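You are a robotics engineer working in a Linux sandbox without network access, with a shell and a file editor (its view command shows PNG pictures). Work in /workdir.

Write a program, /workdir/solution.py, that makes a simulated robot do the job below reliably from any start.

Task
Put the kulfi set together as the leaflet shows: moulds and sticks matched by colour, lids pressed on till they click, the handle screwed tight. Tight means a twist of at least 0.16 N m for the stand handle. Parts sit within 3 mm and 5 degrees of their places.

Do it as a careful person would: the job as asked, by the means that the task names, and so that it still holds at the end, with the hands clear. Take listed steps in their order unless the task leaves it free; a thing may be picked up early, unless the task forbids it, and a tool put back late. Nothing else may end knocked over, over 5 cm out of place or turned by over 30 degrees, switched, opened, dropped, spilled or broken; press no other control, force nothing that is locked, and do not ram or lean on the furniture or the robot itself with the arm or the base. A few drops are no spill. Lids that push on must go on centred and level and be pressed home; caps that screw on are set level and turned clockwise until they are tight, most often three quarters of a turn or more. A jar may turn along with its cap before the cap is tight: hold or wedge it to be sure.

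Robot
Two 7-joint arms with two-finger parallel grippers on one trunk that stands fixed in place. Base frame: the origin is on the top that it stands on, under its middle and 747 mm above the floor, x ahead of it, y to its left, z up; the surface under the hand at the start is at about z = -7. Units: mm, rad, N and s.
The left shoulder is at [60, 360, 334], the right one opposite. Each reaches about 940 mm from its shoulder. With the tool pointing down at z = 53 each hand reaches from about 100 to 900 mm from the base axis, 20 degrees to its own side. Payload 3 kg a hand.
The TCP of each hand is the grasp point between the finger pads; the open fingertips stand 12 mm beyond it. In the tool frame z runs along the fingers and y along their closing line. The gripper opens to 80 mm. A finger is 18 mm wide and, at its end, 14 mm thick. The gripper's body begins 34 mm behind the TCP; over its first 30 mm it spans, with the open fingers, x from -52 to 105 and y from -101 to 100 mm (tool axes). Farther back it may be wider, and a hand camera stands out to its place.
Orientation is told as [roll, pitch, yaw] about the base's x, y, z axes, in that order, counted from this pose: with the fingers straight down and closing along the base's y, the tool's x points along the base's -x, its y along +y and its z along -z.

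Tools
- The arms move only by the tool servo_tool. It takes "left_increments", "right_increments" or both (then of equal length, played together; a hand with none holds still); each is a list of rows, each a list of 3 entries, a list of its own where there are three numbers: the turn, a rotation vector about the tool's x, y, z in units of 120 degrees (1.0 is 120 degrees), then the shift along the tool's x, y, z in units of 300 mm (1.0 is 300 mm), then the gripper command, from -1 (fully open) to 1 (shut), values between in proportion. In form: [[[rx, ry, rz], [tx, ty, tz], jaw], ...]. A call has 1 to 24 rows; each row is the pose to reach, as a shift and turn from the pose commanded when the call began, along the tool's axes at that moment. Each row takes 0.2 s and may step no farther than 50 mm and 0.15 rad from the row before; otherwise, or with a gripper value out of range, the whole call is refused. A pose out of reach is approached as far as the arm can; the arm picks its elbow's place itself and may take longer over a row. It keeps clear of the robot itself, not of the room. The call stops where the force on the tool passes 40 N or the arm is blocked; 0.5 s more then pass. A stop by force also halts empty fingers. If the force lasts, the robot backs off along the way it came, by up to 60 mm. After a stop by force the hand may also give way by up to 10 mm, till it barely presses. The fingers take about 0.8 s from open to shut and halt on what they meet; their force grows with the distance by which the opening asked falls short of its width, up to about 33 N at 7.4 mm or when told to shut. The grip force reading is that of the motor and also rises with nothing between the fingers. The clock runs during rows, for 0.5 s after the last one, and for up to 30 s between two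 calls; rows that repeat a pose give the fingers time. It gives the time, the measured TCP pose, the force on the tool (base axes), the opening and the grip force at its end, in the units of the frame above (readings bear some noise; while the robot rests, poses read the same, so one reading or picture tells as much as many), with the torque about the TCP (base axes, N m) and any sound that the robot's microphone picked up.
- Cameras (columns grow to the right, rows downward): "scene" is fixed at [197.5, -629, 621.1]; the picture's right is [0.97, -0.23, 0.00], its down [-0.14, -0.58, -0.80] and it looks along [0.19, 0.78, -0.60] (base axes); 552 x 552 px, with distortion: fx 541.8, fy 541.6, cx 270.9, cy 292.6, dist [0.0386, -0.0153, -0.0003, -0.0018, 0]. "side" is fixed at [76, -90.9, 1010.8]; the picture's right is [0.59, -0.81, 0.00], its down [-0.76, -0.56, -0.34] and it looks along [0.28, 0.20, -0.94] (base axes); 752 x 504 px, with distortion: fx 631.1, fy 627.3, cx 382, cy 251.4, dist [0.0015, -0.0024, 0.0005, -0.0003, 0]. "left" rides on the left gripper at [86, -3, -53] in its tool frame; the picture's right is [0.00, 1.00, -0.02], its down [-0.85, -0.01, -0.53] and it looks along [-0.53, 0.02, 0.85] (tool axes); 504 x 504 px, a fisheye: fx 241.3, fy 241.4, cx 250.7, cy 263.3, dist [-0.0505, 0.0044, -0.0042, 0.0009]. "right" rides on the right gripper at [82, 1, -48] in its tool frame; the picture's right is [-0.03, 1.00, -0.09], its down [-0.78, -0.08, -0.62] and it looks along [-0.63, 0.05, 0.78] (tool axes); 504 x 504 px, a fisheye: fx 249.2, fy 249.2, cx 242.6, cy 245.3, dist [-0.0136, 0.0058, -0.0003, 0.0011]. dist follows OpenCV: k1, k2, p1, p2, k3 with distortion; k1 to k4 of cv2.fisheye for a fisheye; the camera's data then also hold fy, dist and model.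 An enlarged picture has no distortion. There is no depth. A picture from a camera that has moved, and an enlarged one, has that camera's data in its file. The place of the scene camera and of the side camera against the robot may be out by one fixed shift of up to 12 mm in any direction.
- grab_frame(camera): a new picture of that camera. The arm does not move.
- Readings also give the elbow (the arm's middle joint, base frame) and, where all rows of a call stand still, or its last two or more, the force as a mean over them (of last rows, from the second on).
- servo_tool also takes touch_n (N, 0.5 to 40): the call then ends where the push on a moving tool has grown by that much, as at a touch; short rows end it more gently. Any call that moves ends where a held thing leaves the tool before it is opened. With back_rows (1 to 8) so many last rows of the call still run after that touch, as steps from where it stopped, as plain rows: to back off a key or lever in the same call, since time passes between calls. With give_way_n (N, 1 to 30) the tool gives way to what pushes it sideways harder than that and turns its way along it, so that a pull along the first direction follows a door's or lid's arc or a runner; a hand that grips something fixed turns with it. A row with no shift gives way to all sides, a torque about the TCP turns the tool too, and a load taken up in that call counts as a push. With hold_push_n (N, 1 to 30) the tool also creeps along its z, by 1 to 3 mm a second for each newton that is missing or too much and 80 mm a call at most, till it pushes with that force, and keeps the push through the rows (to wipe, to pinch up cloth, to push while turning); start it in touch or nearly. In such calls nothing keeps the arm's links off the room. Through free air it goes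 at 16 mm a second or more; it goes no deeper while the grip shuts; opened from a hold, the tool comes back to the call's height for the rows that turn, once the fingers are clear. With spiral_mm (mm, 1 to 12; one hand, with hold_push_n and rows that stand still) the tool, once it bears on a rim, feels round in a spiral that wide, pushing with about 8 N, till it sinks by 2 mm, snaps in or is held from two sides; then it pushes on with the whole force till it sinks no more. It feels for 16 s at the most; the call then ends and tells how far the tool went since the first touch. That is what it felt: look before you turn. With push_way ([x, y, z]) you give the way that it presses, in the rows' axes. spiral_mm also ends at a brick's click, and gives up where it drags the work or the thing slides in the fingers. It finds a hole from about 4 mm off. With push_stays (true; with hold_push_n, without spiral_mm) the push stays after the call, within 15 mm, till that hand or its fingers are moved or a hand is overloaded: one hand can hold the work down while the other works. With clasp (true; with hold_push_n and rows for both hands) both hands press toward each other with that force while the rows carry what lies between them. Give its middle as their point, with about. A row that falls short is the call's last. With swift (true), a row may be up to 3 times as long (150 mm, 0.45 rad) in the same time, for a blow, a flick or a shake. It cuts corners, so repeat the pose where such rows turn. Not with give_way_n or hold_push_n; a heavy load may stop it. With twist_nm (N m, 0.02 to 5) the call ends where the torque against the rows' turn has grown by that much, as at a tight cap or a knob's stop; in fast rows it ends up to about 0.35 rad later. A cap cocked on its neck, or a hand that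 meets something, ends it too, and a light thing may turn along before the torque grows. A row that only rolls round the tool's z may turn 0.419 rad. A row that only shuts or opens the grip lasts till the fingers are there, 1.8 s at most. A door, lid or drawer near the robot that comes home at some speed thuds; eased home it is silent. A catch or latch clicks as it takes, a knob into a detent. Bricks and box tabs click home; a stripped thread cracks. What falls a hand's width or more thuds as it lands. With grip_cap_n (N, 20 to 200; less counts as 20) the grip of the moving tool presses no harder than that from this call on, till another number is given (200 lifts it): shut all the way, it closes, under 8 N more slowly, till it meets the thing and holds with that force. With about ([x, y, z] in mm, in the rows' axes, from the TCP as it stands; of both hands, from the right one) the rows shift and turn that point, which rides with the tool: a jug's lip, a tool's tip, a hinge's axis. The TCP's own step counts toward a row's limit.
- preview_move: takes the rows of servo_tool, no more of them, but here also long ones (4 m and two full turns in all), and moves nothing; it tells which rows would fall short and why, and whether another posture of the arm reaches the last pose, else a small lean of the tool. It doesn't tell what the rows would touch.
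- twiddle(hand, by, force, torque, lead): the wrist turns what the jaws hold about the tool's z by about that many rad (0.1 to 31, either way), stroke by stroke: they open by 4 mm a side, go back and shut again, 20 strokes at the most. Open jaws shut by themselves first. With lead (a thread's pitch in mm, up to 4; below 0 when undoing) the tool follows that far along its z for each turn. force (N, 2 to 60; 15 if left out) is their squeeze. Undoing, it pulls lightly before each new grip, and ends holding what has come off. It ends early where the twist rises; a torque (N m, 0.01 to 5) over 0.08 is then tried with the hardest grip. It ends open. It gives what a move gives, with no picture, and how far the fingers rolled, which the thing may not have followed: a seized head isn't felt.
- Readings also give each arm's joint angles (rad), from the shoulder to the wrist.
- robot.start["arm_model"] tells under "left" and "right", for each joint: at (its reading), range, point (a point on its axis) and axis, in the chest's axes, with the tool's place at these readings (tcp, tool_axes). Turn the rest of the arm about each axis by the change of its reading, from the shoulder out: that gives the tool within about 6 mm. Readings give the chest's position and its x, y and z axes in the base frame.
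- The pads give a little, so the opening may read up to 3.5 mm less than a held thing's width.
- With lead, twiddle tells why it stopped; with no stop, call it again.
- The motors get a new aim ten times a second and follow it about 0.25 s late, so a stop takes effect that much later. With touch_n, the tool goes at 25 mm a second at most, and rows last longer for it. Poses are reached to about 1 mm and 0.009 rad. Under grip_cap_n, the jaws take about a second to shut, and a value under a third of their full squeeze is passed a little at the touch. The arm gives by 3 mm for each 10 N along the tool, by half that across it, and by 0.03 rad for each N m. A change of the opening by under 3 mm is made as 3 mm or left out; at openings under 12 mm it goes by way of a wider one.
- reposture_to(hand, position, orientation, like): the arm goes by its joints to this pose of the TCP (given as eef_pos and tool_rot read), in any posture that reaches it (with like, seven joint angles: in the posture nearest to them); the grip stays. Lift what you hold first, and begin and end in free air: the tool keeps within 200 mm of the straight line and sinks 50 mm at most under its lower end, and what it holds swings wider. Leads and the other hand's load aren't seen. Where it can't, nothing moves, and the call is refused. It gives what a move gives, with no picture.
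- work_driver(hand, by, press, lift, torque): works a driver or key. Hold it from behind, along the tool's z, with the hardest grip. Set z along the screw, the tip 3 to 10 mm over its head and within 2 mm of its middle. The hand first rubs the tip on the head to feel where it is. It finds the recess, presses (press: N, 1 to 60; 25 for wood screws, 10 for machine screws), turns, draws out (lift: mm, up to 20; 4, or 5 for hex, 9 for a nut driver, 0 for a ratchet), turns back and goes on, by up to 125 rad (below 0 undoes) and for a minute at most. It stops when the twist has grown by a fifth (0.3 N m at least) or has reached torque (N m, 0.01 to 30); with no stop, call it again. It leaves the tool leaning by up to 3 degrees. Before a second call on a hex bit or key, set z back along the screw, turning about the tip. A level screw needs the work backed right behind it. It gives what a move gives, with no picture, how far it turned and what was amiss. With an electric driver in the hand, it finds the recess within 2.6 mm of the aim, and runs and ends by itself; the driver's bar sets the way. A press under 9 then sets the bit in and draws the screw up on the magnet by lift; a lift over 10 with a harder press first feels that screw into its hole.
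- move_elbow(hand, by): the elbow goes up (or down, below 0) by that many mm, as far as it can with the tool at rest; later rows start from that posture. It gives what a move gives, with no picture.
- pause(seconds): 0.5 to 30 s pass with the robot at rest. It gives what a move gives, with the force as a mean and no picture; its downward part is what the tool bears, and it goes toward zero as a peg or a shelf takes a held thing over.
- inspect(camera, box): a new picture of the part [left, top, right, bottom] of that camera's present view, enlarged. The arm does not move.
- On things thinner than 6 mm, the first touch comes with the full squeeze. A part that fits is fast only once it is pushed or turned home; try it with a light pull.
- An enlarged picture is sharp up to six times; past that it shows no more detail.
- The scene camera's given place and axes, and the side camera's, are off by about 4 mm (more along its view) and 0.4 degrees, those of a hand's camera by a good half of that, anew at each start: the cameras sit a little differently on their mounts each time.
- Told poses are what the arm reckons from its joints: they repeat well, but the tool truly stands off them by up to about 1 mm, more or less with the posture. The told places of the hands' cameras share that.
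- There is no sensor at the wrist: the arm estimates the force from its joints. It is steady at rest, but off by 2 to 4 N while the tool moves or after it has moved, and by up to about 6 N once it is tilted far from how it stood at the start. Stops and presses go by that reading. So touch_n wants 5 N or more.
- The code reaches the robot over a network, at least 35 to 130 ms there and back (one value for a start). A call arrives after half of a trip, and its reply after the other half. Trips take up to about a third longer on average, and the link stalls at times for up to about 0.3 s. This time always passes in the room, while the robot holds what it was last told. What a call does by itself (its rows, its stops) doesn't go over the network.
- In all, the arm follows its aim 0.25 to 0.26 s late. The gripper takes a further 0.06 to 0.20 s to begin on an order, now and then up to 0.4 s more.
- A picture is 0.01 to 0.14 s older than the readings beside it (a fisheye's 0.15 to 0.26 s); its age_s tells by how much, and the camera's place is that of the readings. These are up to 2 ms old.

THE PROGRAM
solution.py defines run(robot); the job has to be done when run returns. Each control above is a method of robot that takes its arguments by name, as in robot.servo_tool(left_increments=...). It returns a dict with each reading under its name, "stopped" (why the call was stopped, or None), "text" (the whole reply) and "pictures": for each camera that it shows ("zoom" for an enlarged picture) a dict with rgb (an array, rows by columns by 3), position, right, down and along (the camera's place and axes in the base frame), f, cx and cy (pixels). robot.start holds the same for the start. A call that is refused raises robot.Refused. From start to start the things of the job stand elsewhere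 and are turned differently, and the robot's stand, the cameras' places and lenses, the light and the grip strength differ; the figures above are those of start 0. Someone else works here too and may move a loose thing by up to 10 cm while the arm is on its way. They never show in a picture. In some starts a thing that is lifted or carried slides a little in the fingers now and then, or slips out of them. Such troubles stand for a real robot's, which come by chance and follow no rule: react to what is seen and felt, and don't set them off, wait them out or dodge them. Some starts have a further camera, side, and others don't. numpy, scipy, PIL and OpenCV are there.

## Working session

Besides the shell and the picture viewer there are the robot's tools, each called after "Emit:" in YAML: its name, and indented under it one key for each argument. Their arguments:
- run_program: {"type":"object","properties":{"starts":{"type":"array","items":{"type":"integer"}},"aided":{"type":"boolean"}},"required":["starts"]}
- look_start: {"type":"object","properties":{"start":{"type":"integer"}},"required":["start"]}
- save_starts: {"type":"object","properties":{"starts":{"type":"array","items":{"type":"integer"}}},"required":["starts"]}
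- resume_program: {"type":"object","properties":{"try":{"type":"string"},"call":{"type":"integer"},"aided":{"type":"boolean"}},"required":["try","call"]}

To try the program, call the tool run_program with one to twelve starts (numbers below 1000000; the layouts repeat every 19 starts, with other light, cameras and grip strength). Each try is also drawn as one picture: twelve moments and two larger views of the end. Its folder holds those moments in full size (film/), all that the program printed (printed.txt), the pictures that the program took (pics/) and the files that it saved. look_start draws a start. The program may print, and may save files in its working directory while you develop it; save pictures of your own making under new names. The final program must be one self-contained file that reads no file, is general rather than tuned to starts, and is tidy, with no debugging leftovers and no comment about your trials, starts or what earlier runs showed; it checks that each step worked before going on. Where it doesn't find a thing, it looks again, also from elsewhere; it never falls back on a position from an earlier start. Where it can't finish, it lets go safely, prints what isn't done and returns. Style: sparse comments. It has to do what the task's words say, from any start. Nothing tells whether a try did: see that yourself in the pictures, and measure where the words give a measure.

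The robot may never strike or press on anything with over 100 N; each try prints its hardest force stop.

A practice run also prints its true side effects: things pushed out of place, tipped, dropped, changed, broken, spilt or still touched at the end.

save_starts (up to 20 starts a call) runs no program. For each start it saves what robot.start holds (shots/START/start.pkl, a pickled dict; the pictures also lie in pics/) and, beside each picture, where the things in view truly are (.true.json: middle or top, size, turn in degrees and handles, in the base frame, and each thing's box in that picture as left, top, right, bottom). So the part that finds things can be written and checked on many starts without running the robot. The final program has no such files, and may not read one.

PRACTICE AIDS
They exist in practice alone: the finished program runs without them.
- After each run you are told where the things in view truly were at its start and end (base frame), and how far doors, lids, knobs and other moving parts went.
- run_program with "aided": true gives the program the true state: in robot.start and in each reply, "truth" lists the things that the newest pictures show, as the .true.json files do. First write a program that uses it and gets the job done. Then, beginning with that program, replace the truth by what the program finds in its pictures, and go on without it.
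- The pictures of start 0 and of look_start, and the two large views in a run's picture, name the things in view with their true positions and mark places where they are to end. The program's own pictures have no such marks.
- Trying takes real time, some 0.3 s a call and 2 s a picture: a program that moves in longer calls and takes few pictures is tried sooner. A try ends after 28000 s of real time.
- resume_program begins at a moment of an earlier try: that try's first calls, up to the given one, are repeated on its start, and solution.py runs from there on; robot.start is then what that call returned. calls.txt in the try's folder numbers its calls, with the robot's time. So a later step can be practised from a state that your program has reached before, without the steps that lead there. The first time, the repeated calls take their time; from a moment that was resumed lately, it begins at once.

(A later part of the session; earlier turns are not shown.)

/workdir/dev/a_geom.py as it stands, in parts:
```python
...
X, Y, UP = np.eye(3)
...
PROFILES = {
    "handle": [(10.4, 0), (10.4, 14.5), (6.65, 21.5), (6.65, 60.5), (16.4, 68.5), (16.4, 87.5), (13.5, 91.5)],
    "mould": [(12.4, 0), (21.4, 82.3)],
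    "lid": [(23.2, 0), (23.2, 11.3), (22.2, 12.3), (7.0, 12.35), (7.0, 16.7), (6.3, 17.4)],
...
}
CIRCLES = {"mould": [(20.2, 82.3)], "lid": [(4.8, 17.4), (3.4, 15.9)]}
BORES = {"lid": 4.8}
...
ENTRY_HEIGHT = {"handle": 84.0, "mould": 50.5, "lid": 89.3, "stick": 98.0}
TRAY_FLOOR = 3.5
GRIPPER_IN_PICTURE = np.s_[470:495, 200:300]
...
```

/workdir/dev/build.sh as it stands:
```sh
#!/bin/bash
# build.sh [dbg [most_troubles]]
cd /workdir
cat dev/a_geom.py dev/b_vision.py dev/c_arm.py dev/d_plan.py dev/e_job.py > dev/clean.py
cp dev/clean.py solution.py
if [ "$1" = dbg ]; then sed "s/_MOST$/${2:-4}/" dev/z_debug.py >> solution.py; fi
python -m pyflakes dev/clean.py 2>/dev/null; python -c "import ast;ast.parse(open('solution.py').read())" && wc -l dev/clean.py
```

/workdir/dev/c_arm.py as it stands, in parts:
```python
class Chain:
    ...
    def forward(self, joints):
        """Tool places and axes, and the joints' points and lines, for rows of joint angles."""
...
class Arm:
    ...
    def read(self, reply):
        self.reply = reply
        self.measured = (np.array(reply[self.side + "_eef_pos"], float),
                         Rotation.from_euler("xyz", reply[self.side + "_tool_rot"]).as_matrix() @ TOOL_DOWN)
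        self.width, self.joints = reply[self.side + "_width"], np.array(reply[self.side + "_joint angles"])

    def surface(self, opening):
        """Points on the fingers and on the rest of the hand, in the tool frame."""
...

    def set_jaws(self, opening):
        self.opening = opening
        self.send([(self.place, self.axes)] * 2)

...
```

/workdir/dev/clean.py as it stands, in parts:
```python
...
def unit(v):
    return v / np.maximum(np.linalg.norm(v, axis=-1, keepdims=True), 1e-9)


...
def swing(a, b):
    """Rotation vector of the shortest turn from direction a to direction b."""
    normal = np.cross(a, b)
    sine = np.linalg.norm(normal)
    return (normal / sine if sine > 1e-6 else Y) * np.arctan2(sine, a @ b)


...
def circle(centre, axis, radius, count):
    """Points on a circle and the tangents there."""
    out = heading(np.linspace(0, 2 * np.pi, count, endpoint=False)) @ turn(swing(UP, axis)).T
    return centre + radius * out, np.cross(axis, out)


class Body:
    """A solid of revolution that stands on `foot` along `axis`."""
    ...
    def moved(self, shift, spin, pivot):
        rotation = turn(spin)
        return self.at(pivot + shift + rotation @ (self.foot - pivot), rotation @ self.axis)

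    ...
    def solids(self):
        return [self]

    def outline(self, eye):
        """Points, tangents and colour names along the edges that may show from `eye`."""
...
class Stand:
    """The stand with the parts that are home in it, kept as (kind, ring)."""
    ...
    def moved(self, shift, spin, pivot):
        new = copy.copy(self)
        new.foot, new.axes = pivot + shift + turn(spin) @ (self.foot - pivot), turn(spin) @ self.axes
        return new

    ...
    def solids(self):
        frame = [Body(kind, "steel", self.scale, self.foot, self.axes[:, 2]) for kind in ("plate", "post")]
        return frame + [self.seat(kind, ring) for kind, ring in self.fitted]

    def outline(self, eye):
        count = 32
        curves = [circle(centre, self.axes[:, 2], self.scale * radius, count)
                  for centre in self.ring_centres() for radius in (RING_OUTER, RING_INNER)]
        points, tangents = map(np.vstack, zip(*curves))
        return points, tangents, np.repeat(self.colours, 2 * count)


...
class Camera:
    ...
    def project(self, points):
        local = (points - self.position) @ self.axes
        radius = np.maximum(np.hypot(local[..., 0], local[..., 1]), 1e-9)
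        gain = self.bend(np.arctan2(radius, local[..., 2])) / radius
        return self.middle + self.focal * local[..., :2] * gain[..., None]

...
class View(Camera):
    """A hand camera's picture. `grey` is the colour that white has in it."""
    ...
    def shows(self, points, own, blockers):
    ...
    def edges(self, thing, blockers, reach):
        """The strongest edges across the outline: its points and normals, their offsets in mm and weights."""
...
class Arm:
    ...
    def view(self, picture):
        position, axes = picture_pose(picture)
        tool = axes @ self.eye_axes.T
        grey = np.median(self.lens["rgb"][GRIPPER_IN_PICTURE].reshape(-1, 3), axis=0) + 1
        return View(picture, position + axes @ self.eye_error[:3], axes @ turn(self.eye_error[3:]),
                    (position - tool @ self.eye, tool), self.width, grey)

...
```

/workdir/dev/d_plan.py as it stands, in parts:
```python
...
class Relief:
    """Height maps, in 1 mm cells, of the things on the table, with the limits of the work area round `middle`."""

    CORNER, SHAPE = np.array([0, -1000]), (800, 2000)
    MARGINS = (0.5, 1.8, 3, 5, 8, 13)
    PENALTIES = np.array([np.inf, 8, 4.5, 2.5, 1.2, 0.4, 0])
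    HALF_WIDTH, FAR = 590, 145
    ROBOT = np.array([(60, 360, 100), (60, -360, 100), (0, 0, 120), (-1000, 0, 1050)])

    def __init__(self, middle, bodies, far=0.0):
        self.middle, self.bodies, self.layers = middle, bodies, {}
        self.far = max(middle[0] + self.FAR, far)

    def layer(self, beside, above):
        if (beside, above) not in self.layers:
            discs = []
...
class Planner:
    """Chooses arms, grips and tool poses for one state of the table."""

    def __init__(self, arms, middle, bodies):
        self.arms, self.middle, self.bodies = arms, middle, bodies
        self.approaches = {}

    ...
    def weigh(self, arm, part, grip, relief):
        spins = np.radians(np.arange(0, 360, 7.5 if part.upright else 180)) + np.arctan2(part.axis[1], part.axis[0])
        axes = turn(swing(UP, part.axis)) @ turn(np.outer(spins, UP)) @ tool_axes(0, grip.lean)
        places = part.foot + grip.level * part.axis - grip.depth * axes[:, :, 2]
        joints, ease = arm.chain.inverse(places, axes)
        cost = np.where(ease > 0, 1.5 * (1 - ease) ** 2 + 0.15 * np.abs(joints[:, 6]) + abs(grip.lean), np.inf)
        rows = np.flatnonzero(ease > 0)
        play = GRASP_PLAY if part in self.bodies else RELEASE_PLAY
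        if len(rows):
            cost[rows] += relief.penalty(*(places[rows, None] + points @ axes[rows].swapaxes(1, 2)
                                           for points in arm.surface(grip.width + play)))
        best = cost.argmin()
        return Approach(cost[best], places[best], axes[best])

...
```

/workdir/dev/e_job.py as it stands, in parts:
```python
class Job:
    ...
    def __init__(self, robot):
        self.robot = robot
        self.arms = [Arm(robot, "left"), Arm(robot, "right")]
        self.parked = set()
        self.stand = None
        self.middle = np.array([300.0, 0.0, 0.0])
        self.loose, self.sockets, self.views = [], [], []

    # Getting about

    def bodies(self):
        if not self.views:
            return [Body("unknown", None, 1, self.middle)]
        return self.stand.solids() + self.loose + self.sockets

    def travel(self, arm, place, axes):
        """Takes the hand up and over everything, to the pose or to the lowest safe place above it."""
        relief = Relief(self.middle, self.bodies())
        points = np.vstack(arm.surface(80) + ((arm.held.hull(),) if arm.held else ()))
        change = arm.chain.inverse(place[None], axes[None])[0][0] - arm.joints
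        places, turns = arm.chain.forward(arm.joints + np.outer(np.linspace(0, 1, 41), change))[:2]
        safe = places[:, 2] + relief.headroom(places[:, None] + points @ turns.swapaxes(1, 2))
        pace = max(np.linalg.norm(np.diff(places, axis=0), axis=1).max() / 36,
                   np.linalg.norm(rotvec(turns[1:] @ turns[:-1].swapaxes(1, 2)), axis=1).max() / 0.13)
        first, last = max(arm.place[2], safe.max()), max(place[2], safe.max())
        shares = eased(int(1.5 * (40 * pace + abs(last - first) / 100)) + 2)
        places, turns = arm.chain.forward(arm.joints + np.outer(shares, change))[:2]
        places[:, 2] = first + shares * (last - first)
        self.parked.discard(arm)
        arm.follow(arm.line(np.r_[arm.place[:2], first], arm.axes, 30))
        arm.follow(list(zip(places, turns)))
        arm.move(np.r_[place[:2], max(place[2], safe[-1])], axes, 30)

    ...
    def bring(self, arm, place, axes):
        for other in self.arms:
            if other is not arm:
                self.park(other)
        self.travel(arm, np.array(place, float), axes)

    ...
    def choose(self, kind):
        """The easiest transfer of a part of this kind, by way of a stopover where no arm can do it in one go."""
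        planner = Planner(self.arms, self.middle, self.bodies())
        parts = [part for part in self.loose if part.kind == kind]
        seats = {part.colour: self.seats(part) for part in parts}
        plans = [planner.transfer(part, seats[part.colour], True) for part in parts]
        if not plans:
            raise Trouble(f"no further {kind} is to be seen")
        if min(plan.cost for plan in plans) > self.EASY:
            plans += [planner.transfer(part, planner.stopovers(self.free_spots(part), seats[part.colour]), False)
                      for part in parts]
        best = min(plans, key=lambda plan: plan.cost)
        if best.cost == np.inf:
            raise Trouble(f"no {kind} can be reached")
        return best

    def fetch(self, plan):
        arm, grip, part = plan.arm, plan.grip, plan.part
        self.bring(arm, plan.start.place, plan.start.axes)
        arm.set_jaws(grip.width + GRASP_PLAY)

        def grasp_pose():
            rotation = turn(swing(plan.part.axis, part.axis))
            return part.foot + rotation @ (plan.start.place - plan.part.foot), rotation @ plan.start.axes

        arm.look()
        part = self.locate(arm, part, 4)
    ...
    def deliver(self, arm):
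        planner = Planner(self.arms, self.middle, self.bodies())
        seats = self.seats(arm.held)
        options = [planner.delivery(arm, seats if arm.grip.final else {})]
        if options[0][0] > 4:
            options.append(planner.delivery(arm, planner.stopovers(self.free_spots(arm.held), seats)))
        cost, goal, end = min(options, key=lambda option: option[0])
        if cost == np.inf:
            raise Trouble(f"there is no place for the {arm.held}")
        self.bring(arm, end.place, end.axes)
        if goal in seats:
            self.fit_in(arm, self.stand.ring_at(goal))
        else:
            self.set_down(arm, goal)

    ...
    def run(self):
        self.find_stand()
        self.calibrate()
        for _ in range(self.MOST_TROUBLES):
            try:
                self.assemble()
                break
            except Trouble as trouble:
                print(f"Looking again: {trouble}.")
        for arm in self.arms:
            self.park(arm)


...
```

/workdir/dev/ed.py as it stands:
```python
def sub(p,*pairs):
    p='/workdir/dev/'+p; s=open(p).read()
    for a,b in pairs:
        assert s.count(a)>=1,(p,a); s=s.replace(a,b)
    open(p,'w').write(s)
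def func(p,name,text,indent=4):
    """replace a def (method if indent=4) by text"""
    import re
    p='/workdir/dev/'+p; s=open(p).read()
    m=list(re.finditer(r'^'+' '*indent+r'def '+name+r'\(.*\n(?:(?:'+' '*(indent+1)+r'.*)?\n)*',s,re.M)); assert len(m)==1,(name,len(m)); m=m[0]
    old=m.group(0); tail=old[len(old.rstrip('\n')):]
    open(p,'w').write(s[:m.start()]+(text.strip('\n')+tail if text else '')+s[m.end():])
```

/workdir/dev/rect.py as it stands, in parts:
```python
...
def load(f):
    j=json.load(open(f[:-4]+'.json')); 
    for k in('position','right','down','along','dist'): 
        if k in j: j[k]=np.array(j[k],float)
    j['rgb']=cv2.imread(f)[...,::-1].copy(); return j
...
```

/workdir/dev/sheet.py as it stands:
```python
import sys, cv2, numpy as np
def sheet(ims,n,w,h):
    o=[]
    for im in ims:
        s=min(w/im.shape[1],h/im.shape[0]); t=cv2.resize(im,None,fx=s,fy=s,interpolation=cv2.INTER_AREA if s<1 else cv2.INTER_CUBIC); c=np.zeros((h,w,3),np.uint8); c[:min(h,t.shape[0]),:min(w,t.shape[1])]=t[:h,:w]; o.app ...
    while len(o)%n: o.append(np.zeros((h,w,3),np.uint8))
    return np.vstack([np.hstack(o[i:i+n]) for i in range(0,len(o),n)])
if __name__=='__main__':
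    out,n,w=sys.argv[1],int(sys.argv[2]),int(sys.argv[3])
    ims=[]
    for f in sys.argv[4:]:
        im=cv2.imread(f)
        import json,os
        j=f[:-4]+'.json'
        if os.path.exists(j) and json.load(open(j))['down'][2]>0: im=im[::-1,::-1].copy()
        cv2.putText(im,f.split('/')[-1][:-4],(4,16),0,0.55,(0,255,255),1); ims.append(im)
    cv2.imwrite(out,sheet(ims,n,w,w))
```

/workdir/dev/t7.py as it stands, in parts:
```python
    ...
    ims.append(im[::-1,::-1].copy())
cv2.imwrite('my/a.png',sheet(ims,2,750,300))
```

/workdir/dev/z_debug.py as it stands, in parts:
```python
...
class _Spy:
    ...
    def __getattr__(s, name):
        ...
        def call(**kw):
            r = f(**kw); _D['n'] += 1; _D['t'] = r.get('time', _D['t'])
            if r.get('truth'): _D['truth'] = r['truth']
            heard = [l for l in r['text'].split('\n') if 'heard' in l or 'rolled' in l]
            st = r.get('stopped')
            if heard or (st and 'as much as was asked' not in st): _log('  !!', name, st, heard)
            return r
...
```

Emit:
resume_program:
  try: "runs/009_start0"
  call: 237

```text
start 0: the program ran to its end; ended at 462 s after 50 calls; force stops 0; side effects: none; picture: runs/011_start0/film.png
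truly, at the start (base frame, mm): kulfi stand middle [300.0, 173.0, 35.0], turned -106.0 degrees; yellow kulfi mould middle [272.0, 309.0, 38.0], turned -29.0 degrees; yellow kulfi stick middle [455.0, -49.0, 53.0], turned -94.0 degrees; green kulfi mould middle [385.0, 516.0, 38.0], turned 75.0 degrees; green kulfi stick middle [451.0, -135.0, 53.0], turned -94.0 degrees; pink kulfi mould middle [252.0, 530.0, 38.0], turned -145.0 degrees; pink kulfi stick middle [459.0, -8.0, 53.0], turned -94.0 degrees; yellow kulfi mould middle [263.0, 432.0, 38.0], turned -12.0 degrees; yellow kulfi stick middle [448.0, -175.0, 53.0], turned -94.0 degrees; green kulfi mould middle [361.0, 348.0, 38.0], turned -81.0 degrees; green kulfi stick middle [445.0, -219.0, 53.0], turned -94.0 degrees; pink kulfi mould middle [412.0, 418.0, 38.0], turned 82.0 degrees; pink kulfi stick middle [454.0, -91.0, 53.0], turned -94.0 degrees; stand handle middle [465.0, 389.0, 43.0], turned 29.0 degrees; mould lid middle [347.0, -88.0, 5.0], turned -54.0 degrees; mould lid middle [260.0, -33.0, 5.0], turned -8.0 degrees
truly, at the end (base frame, mm): kulfi stand middle [301.0, 174.0, 35.0], turned -105.0 degrees; yellow kulfi mould middle [272.0, 309.0, 38.0], turned -29.0 degrees; yellow kulfi stick middle [455.0, -49.0, 53.0], turned -94.0 degrees; green kulfi mould middle [345.0, 131.0, 41.0], turned 53.0 degrees; green kulfi stick middle [451.0, -135.0, 53.0], turned -94.0 degrees; pink kulfi mould middle [252.0, 530.0, 38.0], turned -145.0 degrees; pink kulfi stick middle [459.0, -8.0, 53.0], turned -94.0 degrees; yellow kulfi mould middle [263.0, 432.0, 38.0], turned -12.0 degrees; yellow kulfi stick middle [448.0, -175.0, 53.0], turned -94.0 degrees; green kulfi mould middle [361.0, 348.0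, 38.0], turned -81.0 degrees; green kulfi stick middle [445.0, -219.0, 53.0], turned -94.0 degrees; pink kulfi mould middle [412.0, 418.0, 38.0], turned 82.0 degrees; pink kulfi stick middle [454.0, -91.0, 53.0], turned -94.0 degrees; stand handle middle [301.0, 174.0, 111.0], turned -66.0 degrees; mould lid middle [347.0, -88.0, 5.0], turned -54.0 degrees; mould lid middle [260.0, -33.0, 5.0], turned -8.0 degrees
 459.2 [0.969, 0.232, 0.045, 1.957, -0.016, 0.953, -0.478] [379.7, 149.7, 260.3] [-0.002, 0.002, 1.499]
az-10 z20: -45:242 0:212the arm would meet the robot's body 45:166the arm would meet the robot's body 90:207the arm would meet the robot's body 135:169the arm would meet the robot's body 180:155the arm would meet the robot's body
az-10 z100: -45:269 0:204the arm would meet the robot's body 45:190 90:204the arm would meet the robot's body 135:182 180:182
az-10 z200: -45:259 0:197 45:190 90:182 135:182 180:182
az-10 z300: -45:199 0:202 45:201 90:198 135:198 180:151
az-40 z20: -45:272the arm would meet the robot's body 0:214the arm would meet the robot's body 45:167the arm would meet the robot's body 90:209the arm would meet the robot's body 135:169the arm would meet the robot's body 180:157the arm would meet the robot's body
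az-40 z100: -45:284 0:211 45:180 90:205the arm would meet the robot's body 135:182 180:180
az-40 z200: -45:287the arm would meet the robot's body 0:196 45:190 90:224 135:198 180:183
az-40 z300: -45:290the arm would meet the robot's body 0:247 45:221 90:242 135:223 180:194
```

```bash
cd /workdir && cat > dev/rec.py <<'E'
# offline access to rec.pkl of debug runs
import sys,glob,pickle; sys.path.insert(0,'/workdir/dev')
import clean; from clean import *
from sheet import sheet
np.set_printoptions(suppress=True,precision=2,linewidth=200)
def image(run,n):
    f=glob.glob(f'{run}/pics/{n:03d}_*.png'); return cv2.imread(f[0])[...,::-1].copy() if f else None
def build(run,o):
    if isinstance(o,tuple) and o and o[0]=='B': return Body(*o[1:])
    if isinstance(o,tuple) and o and o[0]=='S':
        s=Stand(o[1],0,o[3],o[4]); s.axes=o[2]; s.fitted=o[5]; return s
    if isinstance(o,tuple) and o and o[0]=='V':
        pic=dict(o[2]); pic['rgb']=cv2.imdecode(pic['enc'],1) if 'enc' in pic else image(run,o[1])
        v=View(pic,*o[3:]); v.n=o[1]; v.raw=pic['rgb']; return v
    if isinstance(o,list): return [build(run,x) for x in o]
    return o
def records(run,typ=None,who=None,kind=None,n=None):
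    for t,w,data,truth in pickle.load(open(f'{run}/rec.pkl','rb')):
        if typ and t!=typ or who and w not in who.split(','): continue
        if kind and (data[1][1] if data[1][0]=='B' else 'stand')!=kind: continue
        if n and data[0][1] not in n: continue
        yield w,build(run,data),truth
def overlay(view,things,blockers=(),label='',k=2,cols=((0,255,0),(0,0,255),(255,255,0))):
    im=view.raw[...,::-1].astype(np.float32); im=np.clip(255*(im/max(np.percentile(im,98),60))**0.8,0,255).astype(np.uint8)
    im=cv2.resize(im,None,fx=k,fy=k,interpolation=cv2.INTER_CUBIC)
    for i,t in enumerate(things):
        p,_,_=t.outline(view.position); p=p[view.shows(p,t.solids(),blockers)]
        for u,v in (view.project(p)+.5)*k-.5: cv2.circle(im,(int(round(u)),int(round(v))),2,cols[i%len(cols)],-1)
    im=im[::-1,::-1].copy(); cv2.putText(im,f'{view.n} {label}',(6,36),0,1.2,(0,255,255),2); return im
if __name__=='__main__':
    # rec.py run n1,n2,.. [ncols width]
    run=sys.argv[1]; ns=[int(x) for x in sys.argv[2].split(',')]; ims=[]
    for w,(v,thing,moves,bl,pivot,out,q),truth in records(run,'fit',n=ns):
        ims.append(overlay(v,[out],bl,f'{w} q{q:.2f}'))
    n,w=(int(sys.argv[3]),int(sys.argv[4])) if len(sys.argv)>3 else (3,520)
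    cv2.imwrite('my/a.png',sheet(ims,min(n,len(ims)),w,w))
E
ls runs/009_start6/pics | wc -l; ls runs/009_start6/pics | tail -3; python dev/rec.py runs/009_start0 63,137,183,207,221,229
```

```text
172
379_right.png
384_right.json
384_right.pngTraceback (most recent call last):
  File "/workdir/dev/rec.py", line 33, in <module>
    for w,(v,thing,moves,bl,pivot,out,q),truth in records(run,'fit',n=ns):
                                                  ~~~~~~~^^^^^^^^^^^^^^^^
  File "/workdir/dev/rec.py", line 22, in records
    yield w,build(run,data),truth
            ~~~~~^^^^^^^^^^
  File "/workdir/dev/rec.py", line 15, in build
    if isinstance(o,list): return [build(run,x) for x in o]
                                   ~~~~~^^^^^^^
  File "/workdir/dev/rec.py", line 14, in build
    v=View(pic,*o[3:]); v.n=o[1]; v.raw=pic['rgb']; return v
  File "/workdir/dev/clean.py", line 268, in __init__
    super().__init__(picture, position, axes)
    ~~~~~~~~~~~~~~~~^^^^^^^^^^^^^^^^^^^^^^^^^
  File "/workdir/dev/clean.py", line 244, in __init__
    self.size = np.array(picture["rgb"].shape[1::-1])
                         ^^^^^^^^^^^^^^^^^^^^
AttributeError: 'NoneType' object has no attribute 'shape'
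```

View /workdir/my/a.png

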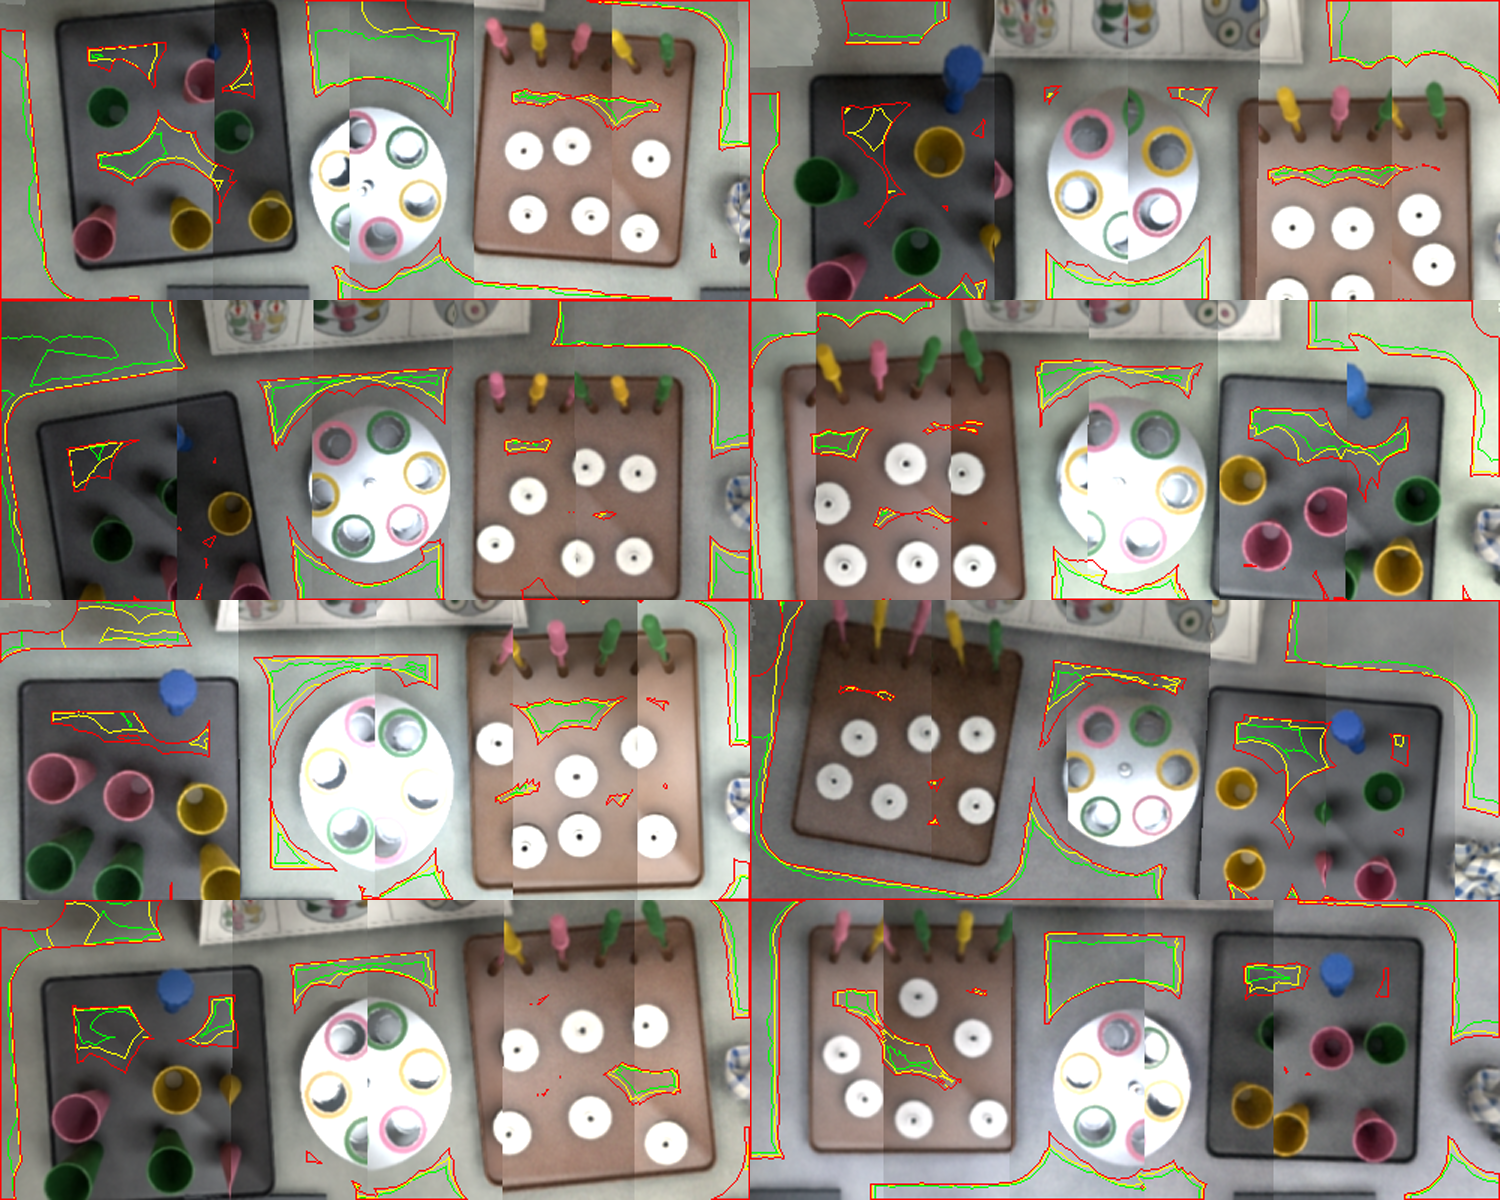

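```bash
cd /workdir && python - <<'E'
import sys; sys.path.insert(0,'dev')
from ed import *
func('rec.py','image','''
import json,functools
@functools.cache
def index(run):
    o={}
    for f in sorted(glob.glob(f'{run}/pics/*.json')):
        if 'true' not in f: d=json.load(open(f)); o[key(d)]=f[:-4]+'png'
    return o
def key(d): return tuple(round(float(x),3) for x in [*d['position'],d['f'],d['cx'],d.get('age_s',0)])
def image(run,pic):
    return cv2.imread(index(run)[key(pic)])[...,::-1].copy()
''',0)
sub('rec.py',('image(run,o[1])','image(run,pic)'))
E
rm my/a.png; python dev/rec.py runs/009_start0 63,137,183,207,221,229
```

```text
(no output)
```

View /workdir/my/a.png

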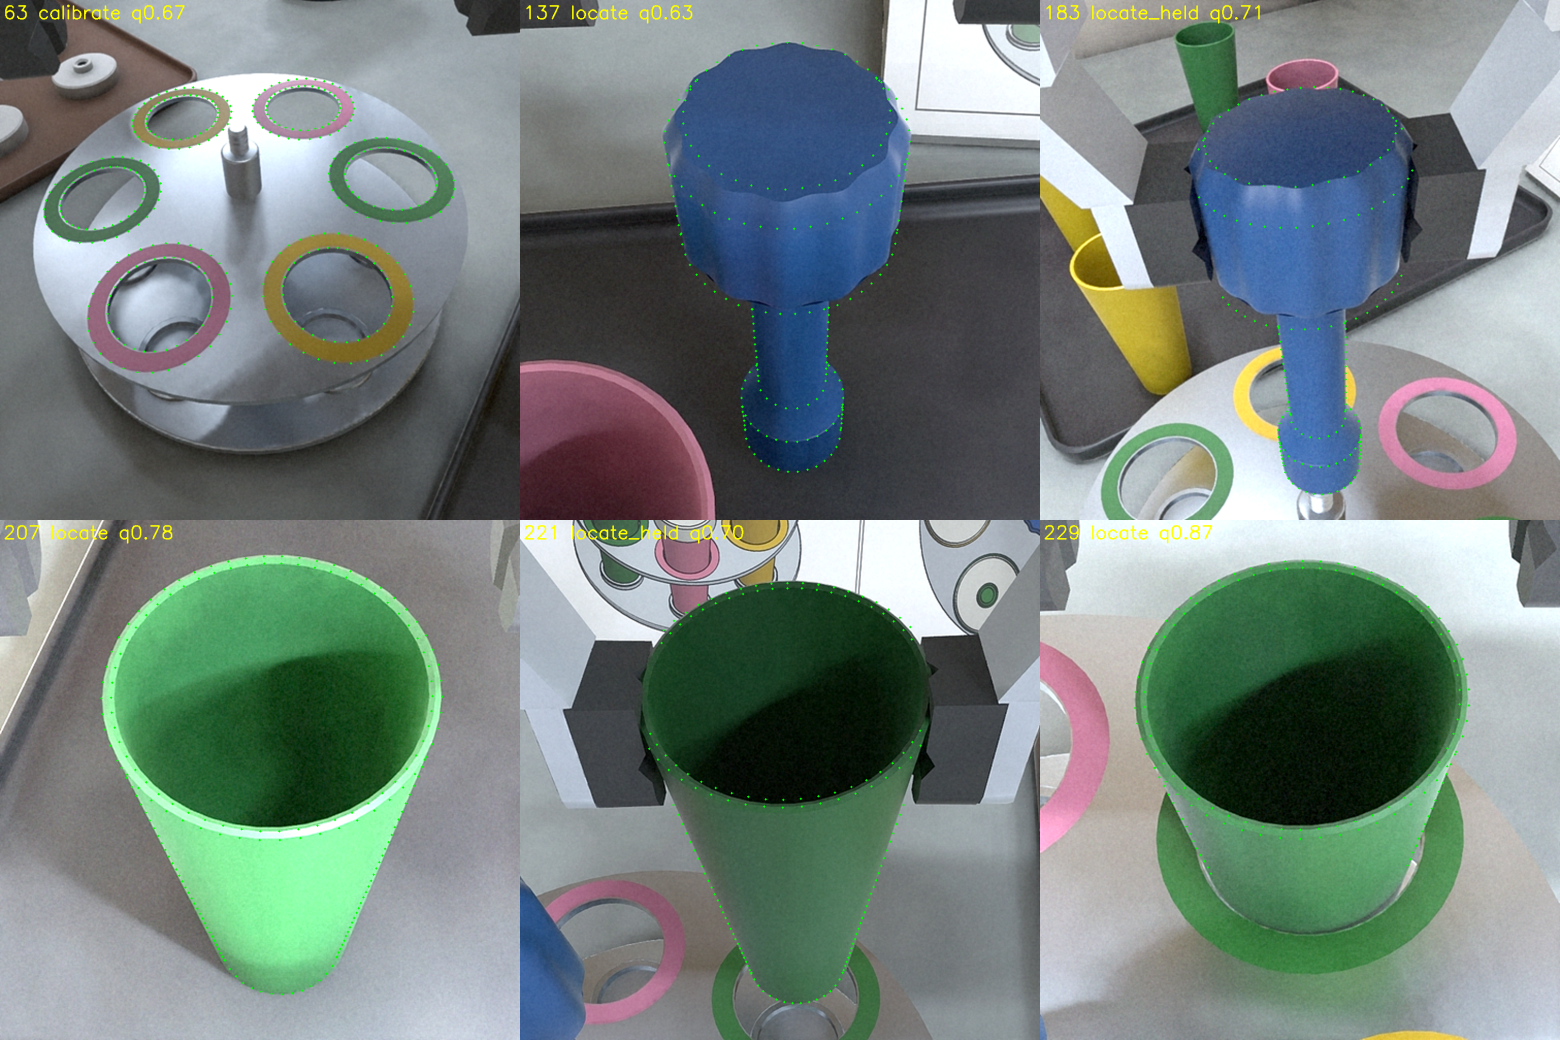

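```bash
cd /workdir && cat > dev/shape.py <<'E'
# shape.py kind runs... : fits profile vertices to recorded zooms, poses tied to the truth
from rec import *
kind=sys.argv[1]; data=[]
for run in sys.argv[2:]:
    for w,(v,thing,moves,bl,pivot,out,q),truth in records(run,'fit',kind=kind):
        T=[t for t in truth or [] if t['name'].endswith(kind) and np.linalg.norm(t['centre']-out.centre)<8]
        if q>0.45 and v.fisheye is None and out.upright: data.append([v,out,bl,np.array(T[0]['centre']) if T else None,w,run])
data=data[::max(1,len(data)//70)]
print(len(data),'views',sum(d[3] is not None for d in data))
nP=len(PROFILES[kind]); P0=np.array(PROFILES[kind]+CIRCLES.get(kind,[]),float); P=P0.copy()
for it,blur in enumerate([.6,.5,.4,.3,.25,.2,.2,.2]):
    PROFILES[kind]=[tuple(p) for p in P[:nP]]
    if len(P)>nP: CIRCLES[kind]=[tuple(p) for p in P[nP:]]
    sig=np.full(P.shape,1.5); sig[0,1]=1e-3; sig[nP-1,1]=0.02
    H=np.diag(1/sig.ravel()**2); g=H@(P0-P).ravel(); sup=np.zeros(len(P)); cnt=np.zeros(len(P)); keep=[]
    for d in data:
        v,b,bl,c=d[:4]; b=d[1]=b.at(b.foot,b.axis)
        pts,nrm,off,wt=v.edges(b,bl,1.5)
        tr=wt*np.exp(-.5*(off/blur)**2); k=tr.argmax(1); r=np.arange(len(pts)); tr,off=tr[r,k],off[r,k]
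        lv=(pts-b.foot)@b.axis; rad=pts-b.foot-lv[:,None]*b.axis; rz=np.c_[np.linalg.norm(rad,axis=1),lv]/b.scale
        W=(np.linalg.norm(rz[:,None]-P,axis=2)<1e-4).astype(float); on=W.any(1)
        sup+=W.T@(tr>.15); cnt+=W.sum(0)
        for j in range(nP): W[~on,j]=np.interp(rz[~on,1],P[:nP,1],np.eye(nP)[j])
        Js=(W[:,:,None]*np.c_[(unit(rad)*nrm).sum(1),nrm@b.axis][:,None]*b.scale).reshape(len(pts),-1)
        Jp=np.c_[nrm,np.cross(pts-b.centre,nrm)[:,:2]]; w=tr/.4**2
        pr=np.diag(np.r_[[1/.6**2 if c is not None else 1e-2]*3,[1/(.02 if 'held' in d[4] or kind=='stick' else .004)**2]*2]); pm=np.r_[c-b.centre if c is not None else np.zeros(3),swing(b.axis,UP)[:2]]
        A=(Jp.T*w)@Jp+pr; B=(Jp.T*w)@Js; a=(Jp.T*w)@off+pr@pm
        H+=(Js.T*w)@Js-B.T@np.linalg.solve(A,B); g+=(Js.T*w)@off-B.T@np.linalg.solve(A,a); keep.append((A,B,a))
    dP=np.linalg.solve(H,g); P+=dP.reshape(-1,2)
    for j in range(1,nP): P[j,1]=max(P[j,1],P[j-1,1]+.02)
    for d,(A,B,a) in zip(data,keep):
        x=np.linalg.solve(A,a-B@dP); d[1]=d[1].moved(x[:3],np.r_[x[3:],0],d[1].centre)
sd=np.sqrt(np.diag(np.linalg.inv(H))).reshape(-1,2)
for j in range(len(P)): print(P0[j],'->',P[j],'+-',sd[j],'support %.2f of %d'%(sup[j]/max(cnt[j],1),cnt[j]))
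for run in sys.argv[2:]:
    E=np.array([d[1].centre-d[3] for d in data if d[3] is not None and d[5]==run])
    if len(E): print(run,len(E),E.mean(0),E.std(0))
E
cd dev; cd ..; python dev/shape.py mould runs/009_start{0,6,13} > /tmp/a.txt & python dev/shape.py handle runs/009_start{0,6,13}; wait; cat /tmp/a.txt
python - <<'E'
import json,glob,numpy as np
R={}
for s in range(19):
    T={}
    for f in glob.glob(f'shots/{s}/**/*.true.json',recursive=True):
        d=json.load(open(f)); d=d if isinstance(d,list) else d.get('things',d)
        for t in d: T[t['name'].split()[-1]]=t
    k=T['stand']['size'][0]/178
    for n,t in T.items(): R.setdefault(n,[]).append([k,t['size'][0]/k,t['size'][2]/k,t['foot_top_z'][0]-T['stand']['foot_top_z'][0]])
for n,r in R.items(): r=np.array(r); print(n,r.mean(0)[1:].round(2),r.std(0)[1:].round(2))
E
```

```text
23 views 23
[10.4  0. ] -> [10.47  0.  ] +- [0.04 0.  ] support 0.93 of 378
[10.4 14.5] -> [10.63 14.81] +- [0.02 0.11] support 0.88 of 589
[ 6.65 21.5 ] -> [ 6.71 21.92] +- [0.03 0.28] support 0.29 of 260
[ 6.65 60.5 ] -> [ 6.69 60.98] +- [0.05 0.14] support 0.81 of 26
[16.4 68.5] -> [16.35 70.44] +- [0.05 0.1 ] support 0.77 of 517
[16.4 87.5] -> [16.7  87.49] +- [0.04 0.07] support 0.57 of 657
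[13.5 91.5] -> [14.29 91.5 ] +- [0.03 0.02] support 0.74 of 1036
runs/009_start0 9 [-0.11  0.56  0.14] [0.37 0.37 0.23]
runs/009_start6 5 [-0.2   0.11 -0.11] [0.11 0.34 0.19]
runs/009_start13 9 [ 0.52 -0.14  0.25] [0.37 0.34 0.3 ]
39 views 39
[12.4  0. ] -> [13.4  0. ] +- [0.03 0.  ] support 0.72 of 551
[21.4 82.3] -> [21.13 82.27] +- [0.02 0.02] support 0.99 of 1927
[20.2 82.3] -> [19.61 82.29] +- [0.02 0.03] support 1.00 of 2061
runs/009_start0 5 [ 0.48  0.26 -0.84] [0.67 0.25 0.57]
runs/009_start6 16 [-0.64  0.09 -0.72] [0.27 0.3  0.28]
runs/009_start13 18 [ 0.34 -0.21 -0.03] [0.45 0.24 0.26]
stand [178.    84.19   0.  ] [0.   0.25 0.  ]
mould [42.6  82.23  4.16] [0.22 0.34 0.49]
stick [ 15.46 114.15   3.89] [0.24 0.32 0.31]
handle [32.89 91.85  4.16] [0.29 0.34 0.49]
lid [48.44 17.38  4.  ] [0.25 0.25 0.32]
```

```bash
cd /workdir && python - <<'E'
import sys; sys.path.insert(0,'dev')
from ed import *
sub('a_geom.py',('[(10.4, 0), (10.4, 14.5), (6.65, 21.5), (6.65, 60.5), (16.4, 68.5), (16.4, 87.5), (13.5, 91.5)]','[(10.5, 0), (10.6, 14.9), (6.7, 22.0), (6.7, 61.2), (16.4, 70.7), (16.6, 87.8), (14.3, 91.8)]'),
('[(12.4, 0), (21.4, 82.3)]','[(13.4, 0), (21.3, 81.6), (20.7, 82.2)]'),('[(20.2, 82.3)]','[(19.7, 82.2)]'),('TRAY_FLOOR = 3.5','TRAY_FLOOR = 4.0'))
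sub('d_plan.py',('''    def __init__(self, arms, middle, bodies):
        self.arms, self.middle, self.bodies = arms, middle, bodies
''','''    def __init__(self, arms, middle, bodies, failures):
        self.arms, self.middle, self.bodies, self.failures = arms, middle, bodies, failures
'''),('''        cost = np.where(ease > 0,''','''        for other in set(self.arms) - {arm}:
            for offset, least in ((-207 * UP, 262), (arm.eye, 165)):
                away = np.linalg.norm((places + axes @ offset - other.chain.shoulder)[:, :2], axis=1)
                ease = np.minimum(ease, (away - least) / 40)
        cost = np.where(ease > 0,'''),
('''        best = cost.argmin()
''','''        for culprit, failed in self.failures:
            alike = np.exp(-((axes - failed.axes) ** 2).sum((1, 2)))
            cost += (culprit is arm) * (np.linalg.norm(places - failed.place, axis=1) < 25) * (1 + 4 * alike)
        best = cost.argmin()
'''),('(60, 360, 100), (60, -360, 100)','(60, 360, 115), (60, -360, 115)'))
sub('e_job.py',('Planner(self.arms, self.middle, self.bodies())','Planner(self.arms, self.middle, self.bodies(), self.failures)'),
('''        self.loose, self.sockets, self.views = [], [], []
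''','''        self.loose, self.sockets, self.views = [], [], []
        self.attempt, self.failures = [], []
'''),
('''        self.bring(arm, plan.start.place''','''        self.attempt = [(arm, plan.start)]
        self.bring(arm, plan.start.place'''),
('''        self.bring(arm, end.place''','''        self.attempt = [(arm, end)]
        self.bring(arm, end.place'''),
('''                print(f"Looking again: {trouble}.")
''','''                print(f"Looking again: {trouble}.")
                self.failures, self.attempt = self.failures + self.attempt, []
'''),
('''        relief = Relief(self.middle, self.bodies())
        points = np.vstack(arm.surface(80) +''','''        arm.raise_elbow()
        relief = Relief(self.middle, self.bodies())
        points = np.vstack(arm.surface(80) +'''))
sub('c_arm.py',('''    def set_jaws(''','''    def raise_elbow(self):
        """Brings the elbow back over the line from shoulder to wrist if it has swung aside."""
        shoulder, elbow, wrist = self.chain.forward(self.joints[None])[2][0, [0, 3, 5]]
        if abs((elbow - shoulder) @ unit(np.cross(wrist - shoulder, UP))) > 130:
            self.read(self.robot.move_elbow(hand=self.side, by=300))

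    def set_jaws('''))
sub('z_debug.py',("'heard' in l or 'rolled' in l]","'heard' in l or 'rolled' in l or 'out of reach' in l]\n            if 'out of reach' in r['text'] or name == 'move_elbow': heard += [r[k + '_joint angles'] for k in ('left', 'right')] + [r[k + '_eef_pos'] for k in ('left', 'right')]"))
E
dev/build.sh dbg 4;  python dev/shape.py mould runs/009_start{0,6,13}; grep -h "feel 6" runs/009_start{0,6,13}/log.txt; grep -h -A1 "twiddle the" runs/009_start{0,6,13}/log.txt
```

```text
1268 dev/clean.py
39 views 39
[13.4  0. ] -> [13.51  0.  ] +- [0.03 0.  ] support 0.80 of 551
[21.3 81.6] -> [21.23 81.66] +- [0.02 0.03] support 0.99 of 1896
[20.7 82.2] -> [20.47 82.18] +- [0.02 0.02] support 0.97 of 1956
[19.7 82.2] -> [19.68 81.66] +- [0.14 0.37] support 1.00 of 62
runs/009_start0 5 [ 0.7   0.32 -0.59] [0.59 0.29 0.51]
runs/009_start6 16 [-0.56  0.02 -0.49] [0.32 0.35 0.19]
runs/009_start13 18 [ 0.36 -0.13  0.14] [0.35 0.24 0.25]
[153 196s]   feel 6 touch left over [ 0.  -0.3  7.2] F [ 0.8 -1.6 -0.7]
[186 241s]   feel 6 touch left over [-1.1 -2.  12.1] F [-2.1 -5.   1.4]
[224 426s]   feel 6 touch left over [ 0.5 -0.   3.1] F [-0.3  0.2 -0.6]
[154 196s]   feel 6 touch left over [ 0.2  0.6 12.2] F [0.8 0.7 2.5]
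[189 382s]   feel 6 touch left over [0.2 0.4 8. ] F [-0.3  1.   1.7]
[195 391s]   feel 6 touch left over [-0.5 -0.2  7.3] F [-0.6 -0.1  1.8]
[232 451s]   feel 6 touch left over [-0.2  0.8  4.2] F [-1.3  0.6  0.3]
[264 496s]   feel 6 touch left over [ 0.3 -0.1  4. ] F [0.3 1.3 1. ]
[153 210s]   feel 6 touch left over [-0.3 -0.2  7.2] F [-0.4 -0.6  4.1]
[186 260s]   feel 6 touch left over [-1.1 -1.5 12. ] F [-2.7 -7.5  0.8]
[224 457s]   feel 6 touch left over [ 0.1 -0.5  4.1] F [-2.2  1.1  3.3]
[257 506s]   feel 6 touch left over [-0.   0.4  5.6] F [-1.1  1.   1.8]
[189 372s]   !! twiddle the twist at the wrist rose to the torque asked for ['fingers rolled: 3.037']
[192 375s]   fit locate_stand stand q0.99 d[2.3 0.9 0. ] yaw1.0 err[0.8 0.6] tt0
--
[157 336s]   !! twiddle the twist at the wrist rose to the torque asked for ['fingers rolled: 3.752']
[160 338s]   fit locate_stand stand q0.97 d[ 0.3 -0.3  0. ] yaw-0.1 err[ 0.4 -0.5] tt0
--
[189 400s]   !! twiddle the twist at the wrist rose to the torque asked for ['fingers rolled: 3.037']
[192 403s]   fit locate_stand stand q0.98 d[ 3.1 -0.1  0. ] yaw0.8 err[1.7 0.3] tt0
```

```bash
cd /workdir && sed -i 's/\[(13.4, 0), (21.3, 81.6), (20.7, 82.2)\]/[(13.5, 0), (21.25, 81.65), (20.55, 82.2)]/' dev/a_geom.py && dev/build.sh dbg 4
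```

```text
1268 dev/clean.py
```

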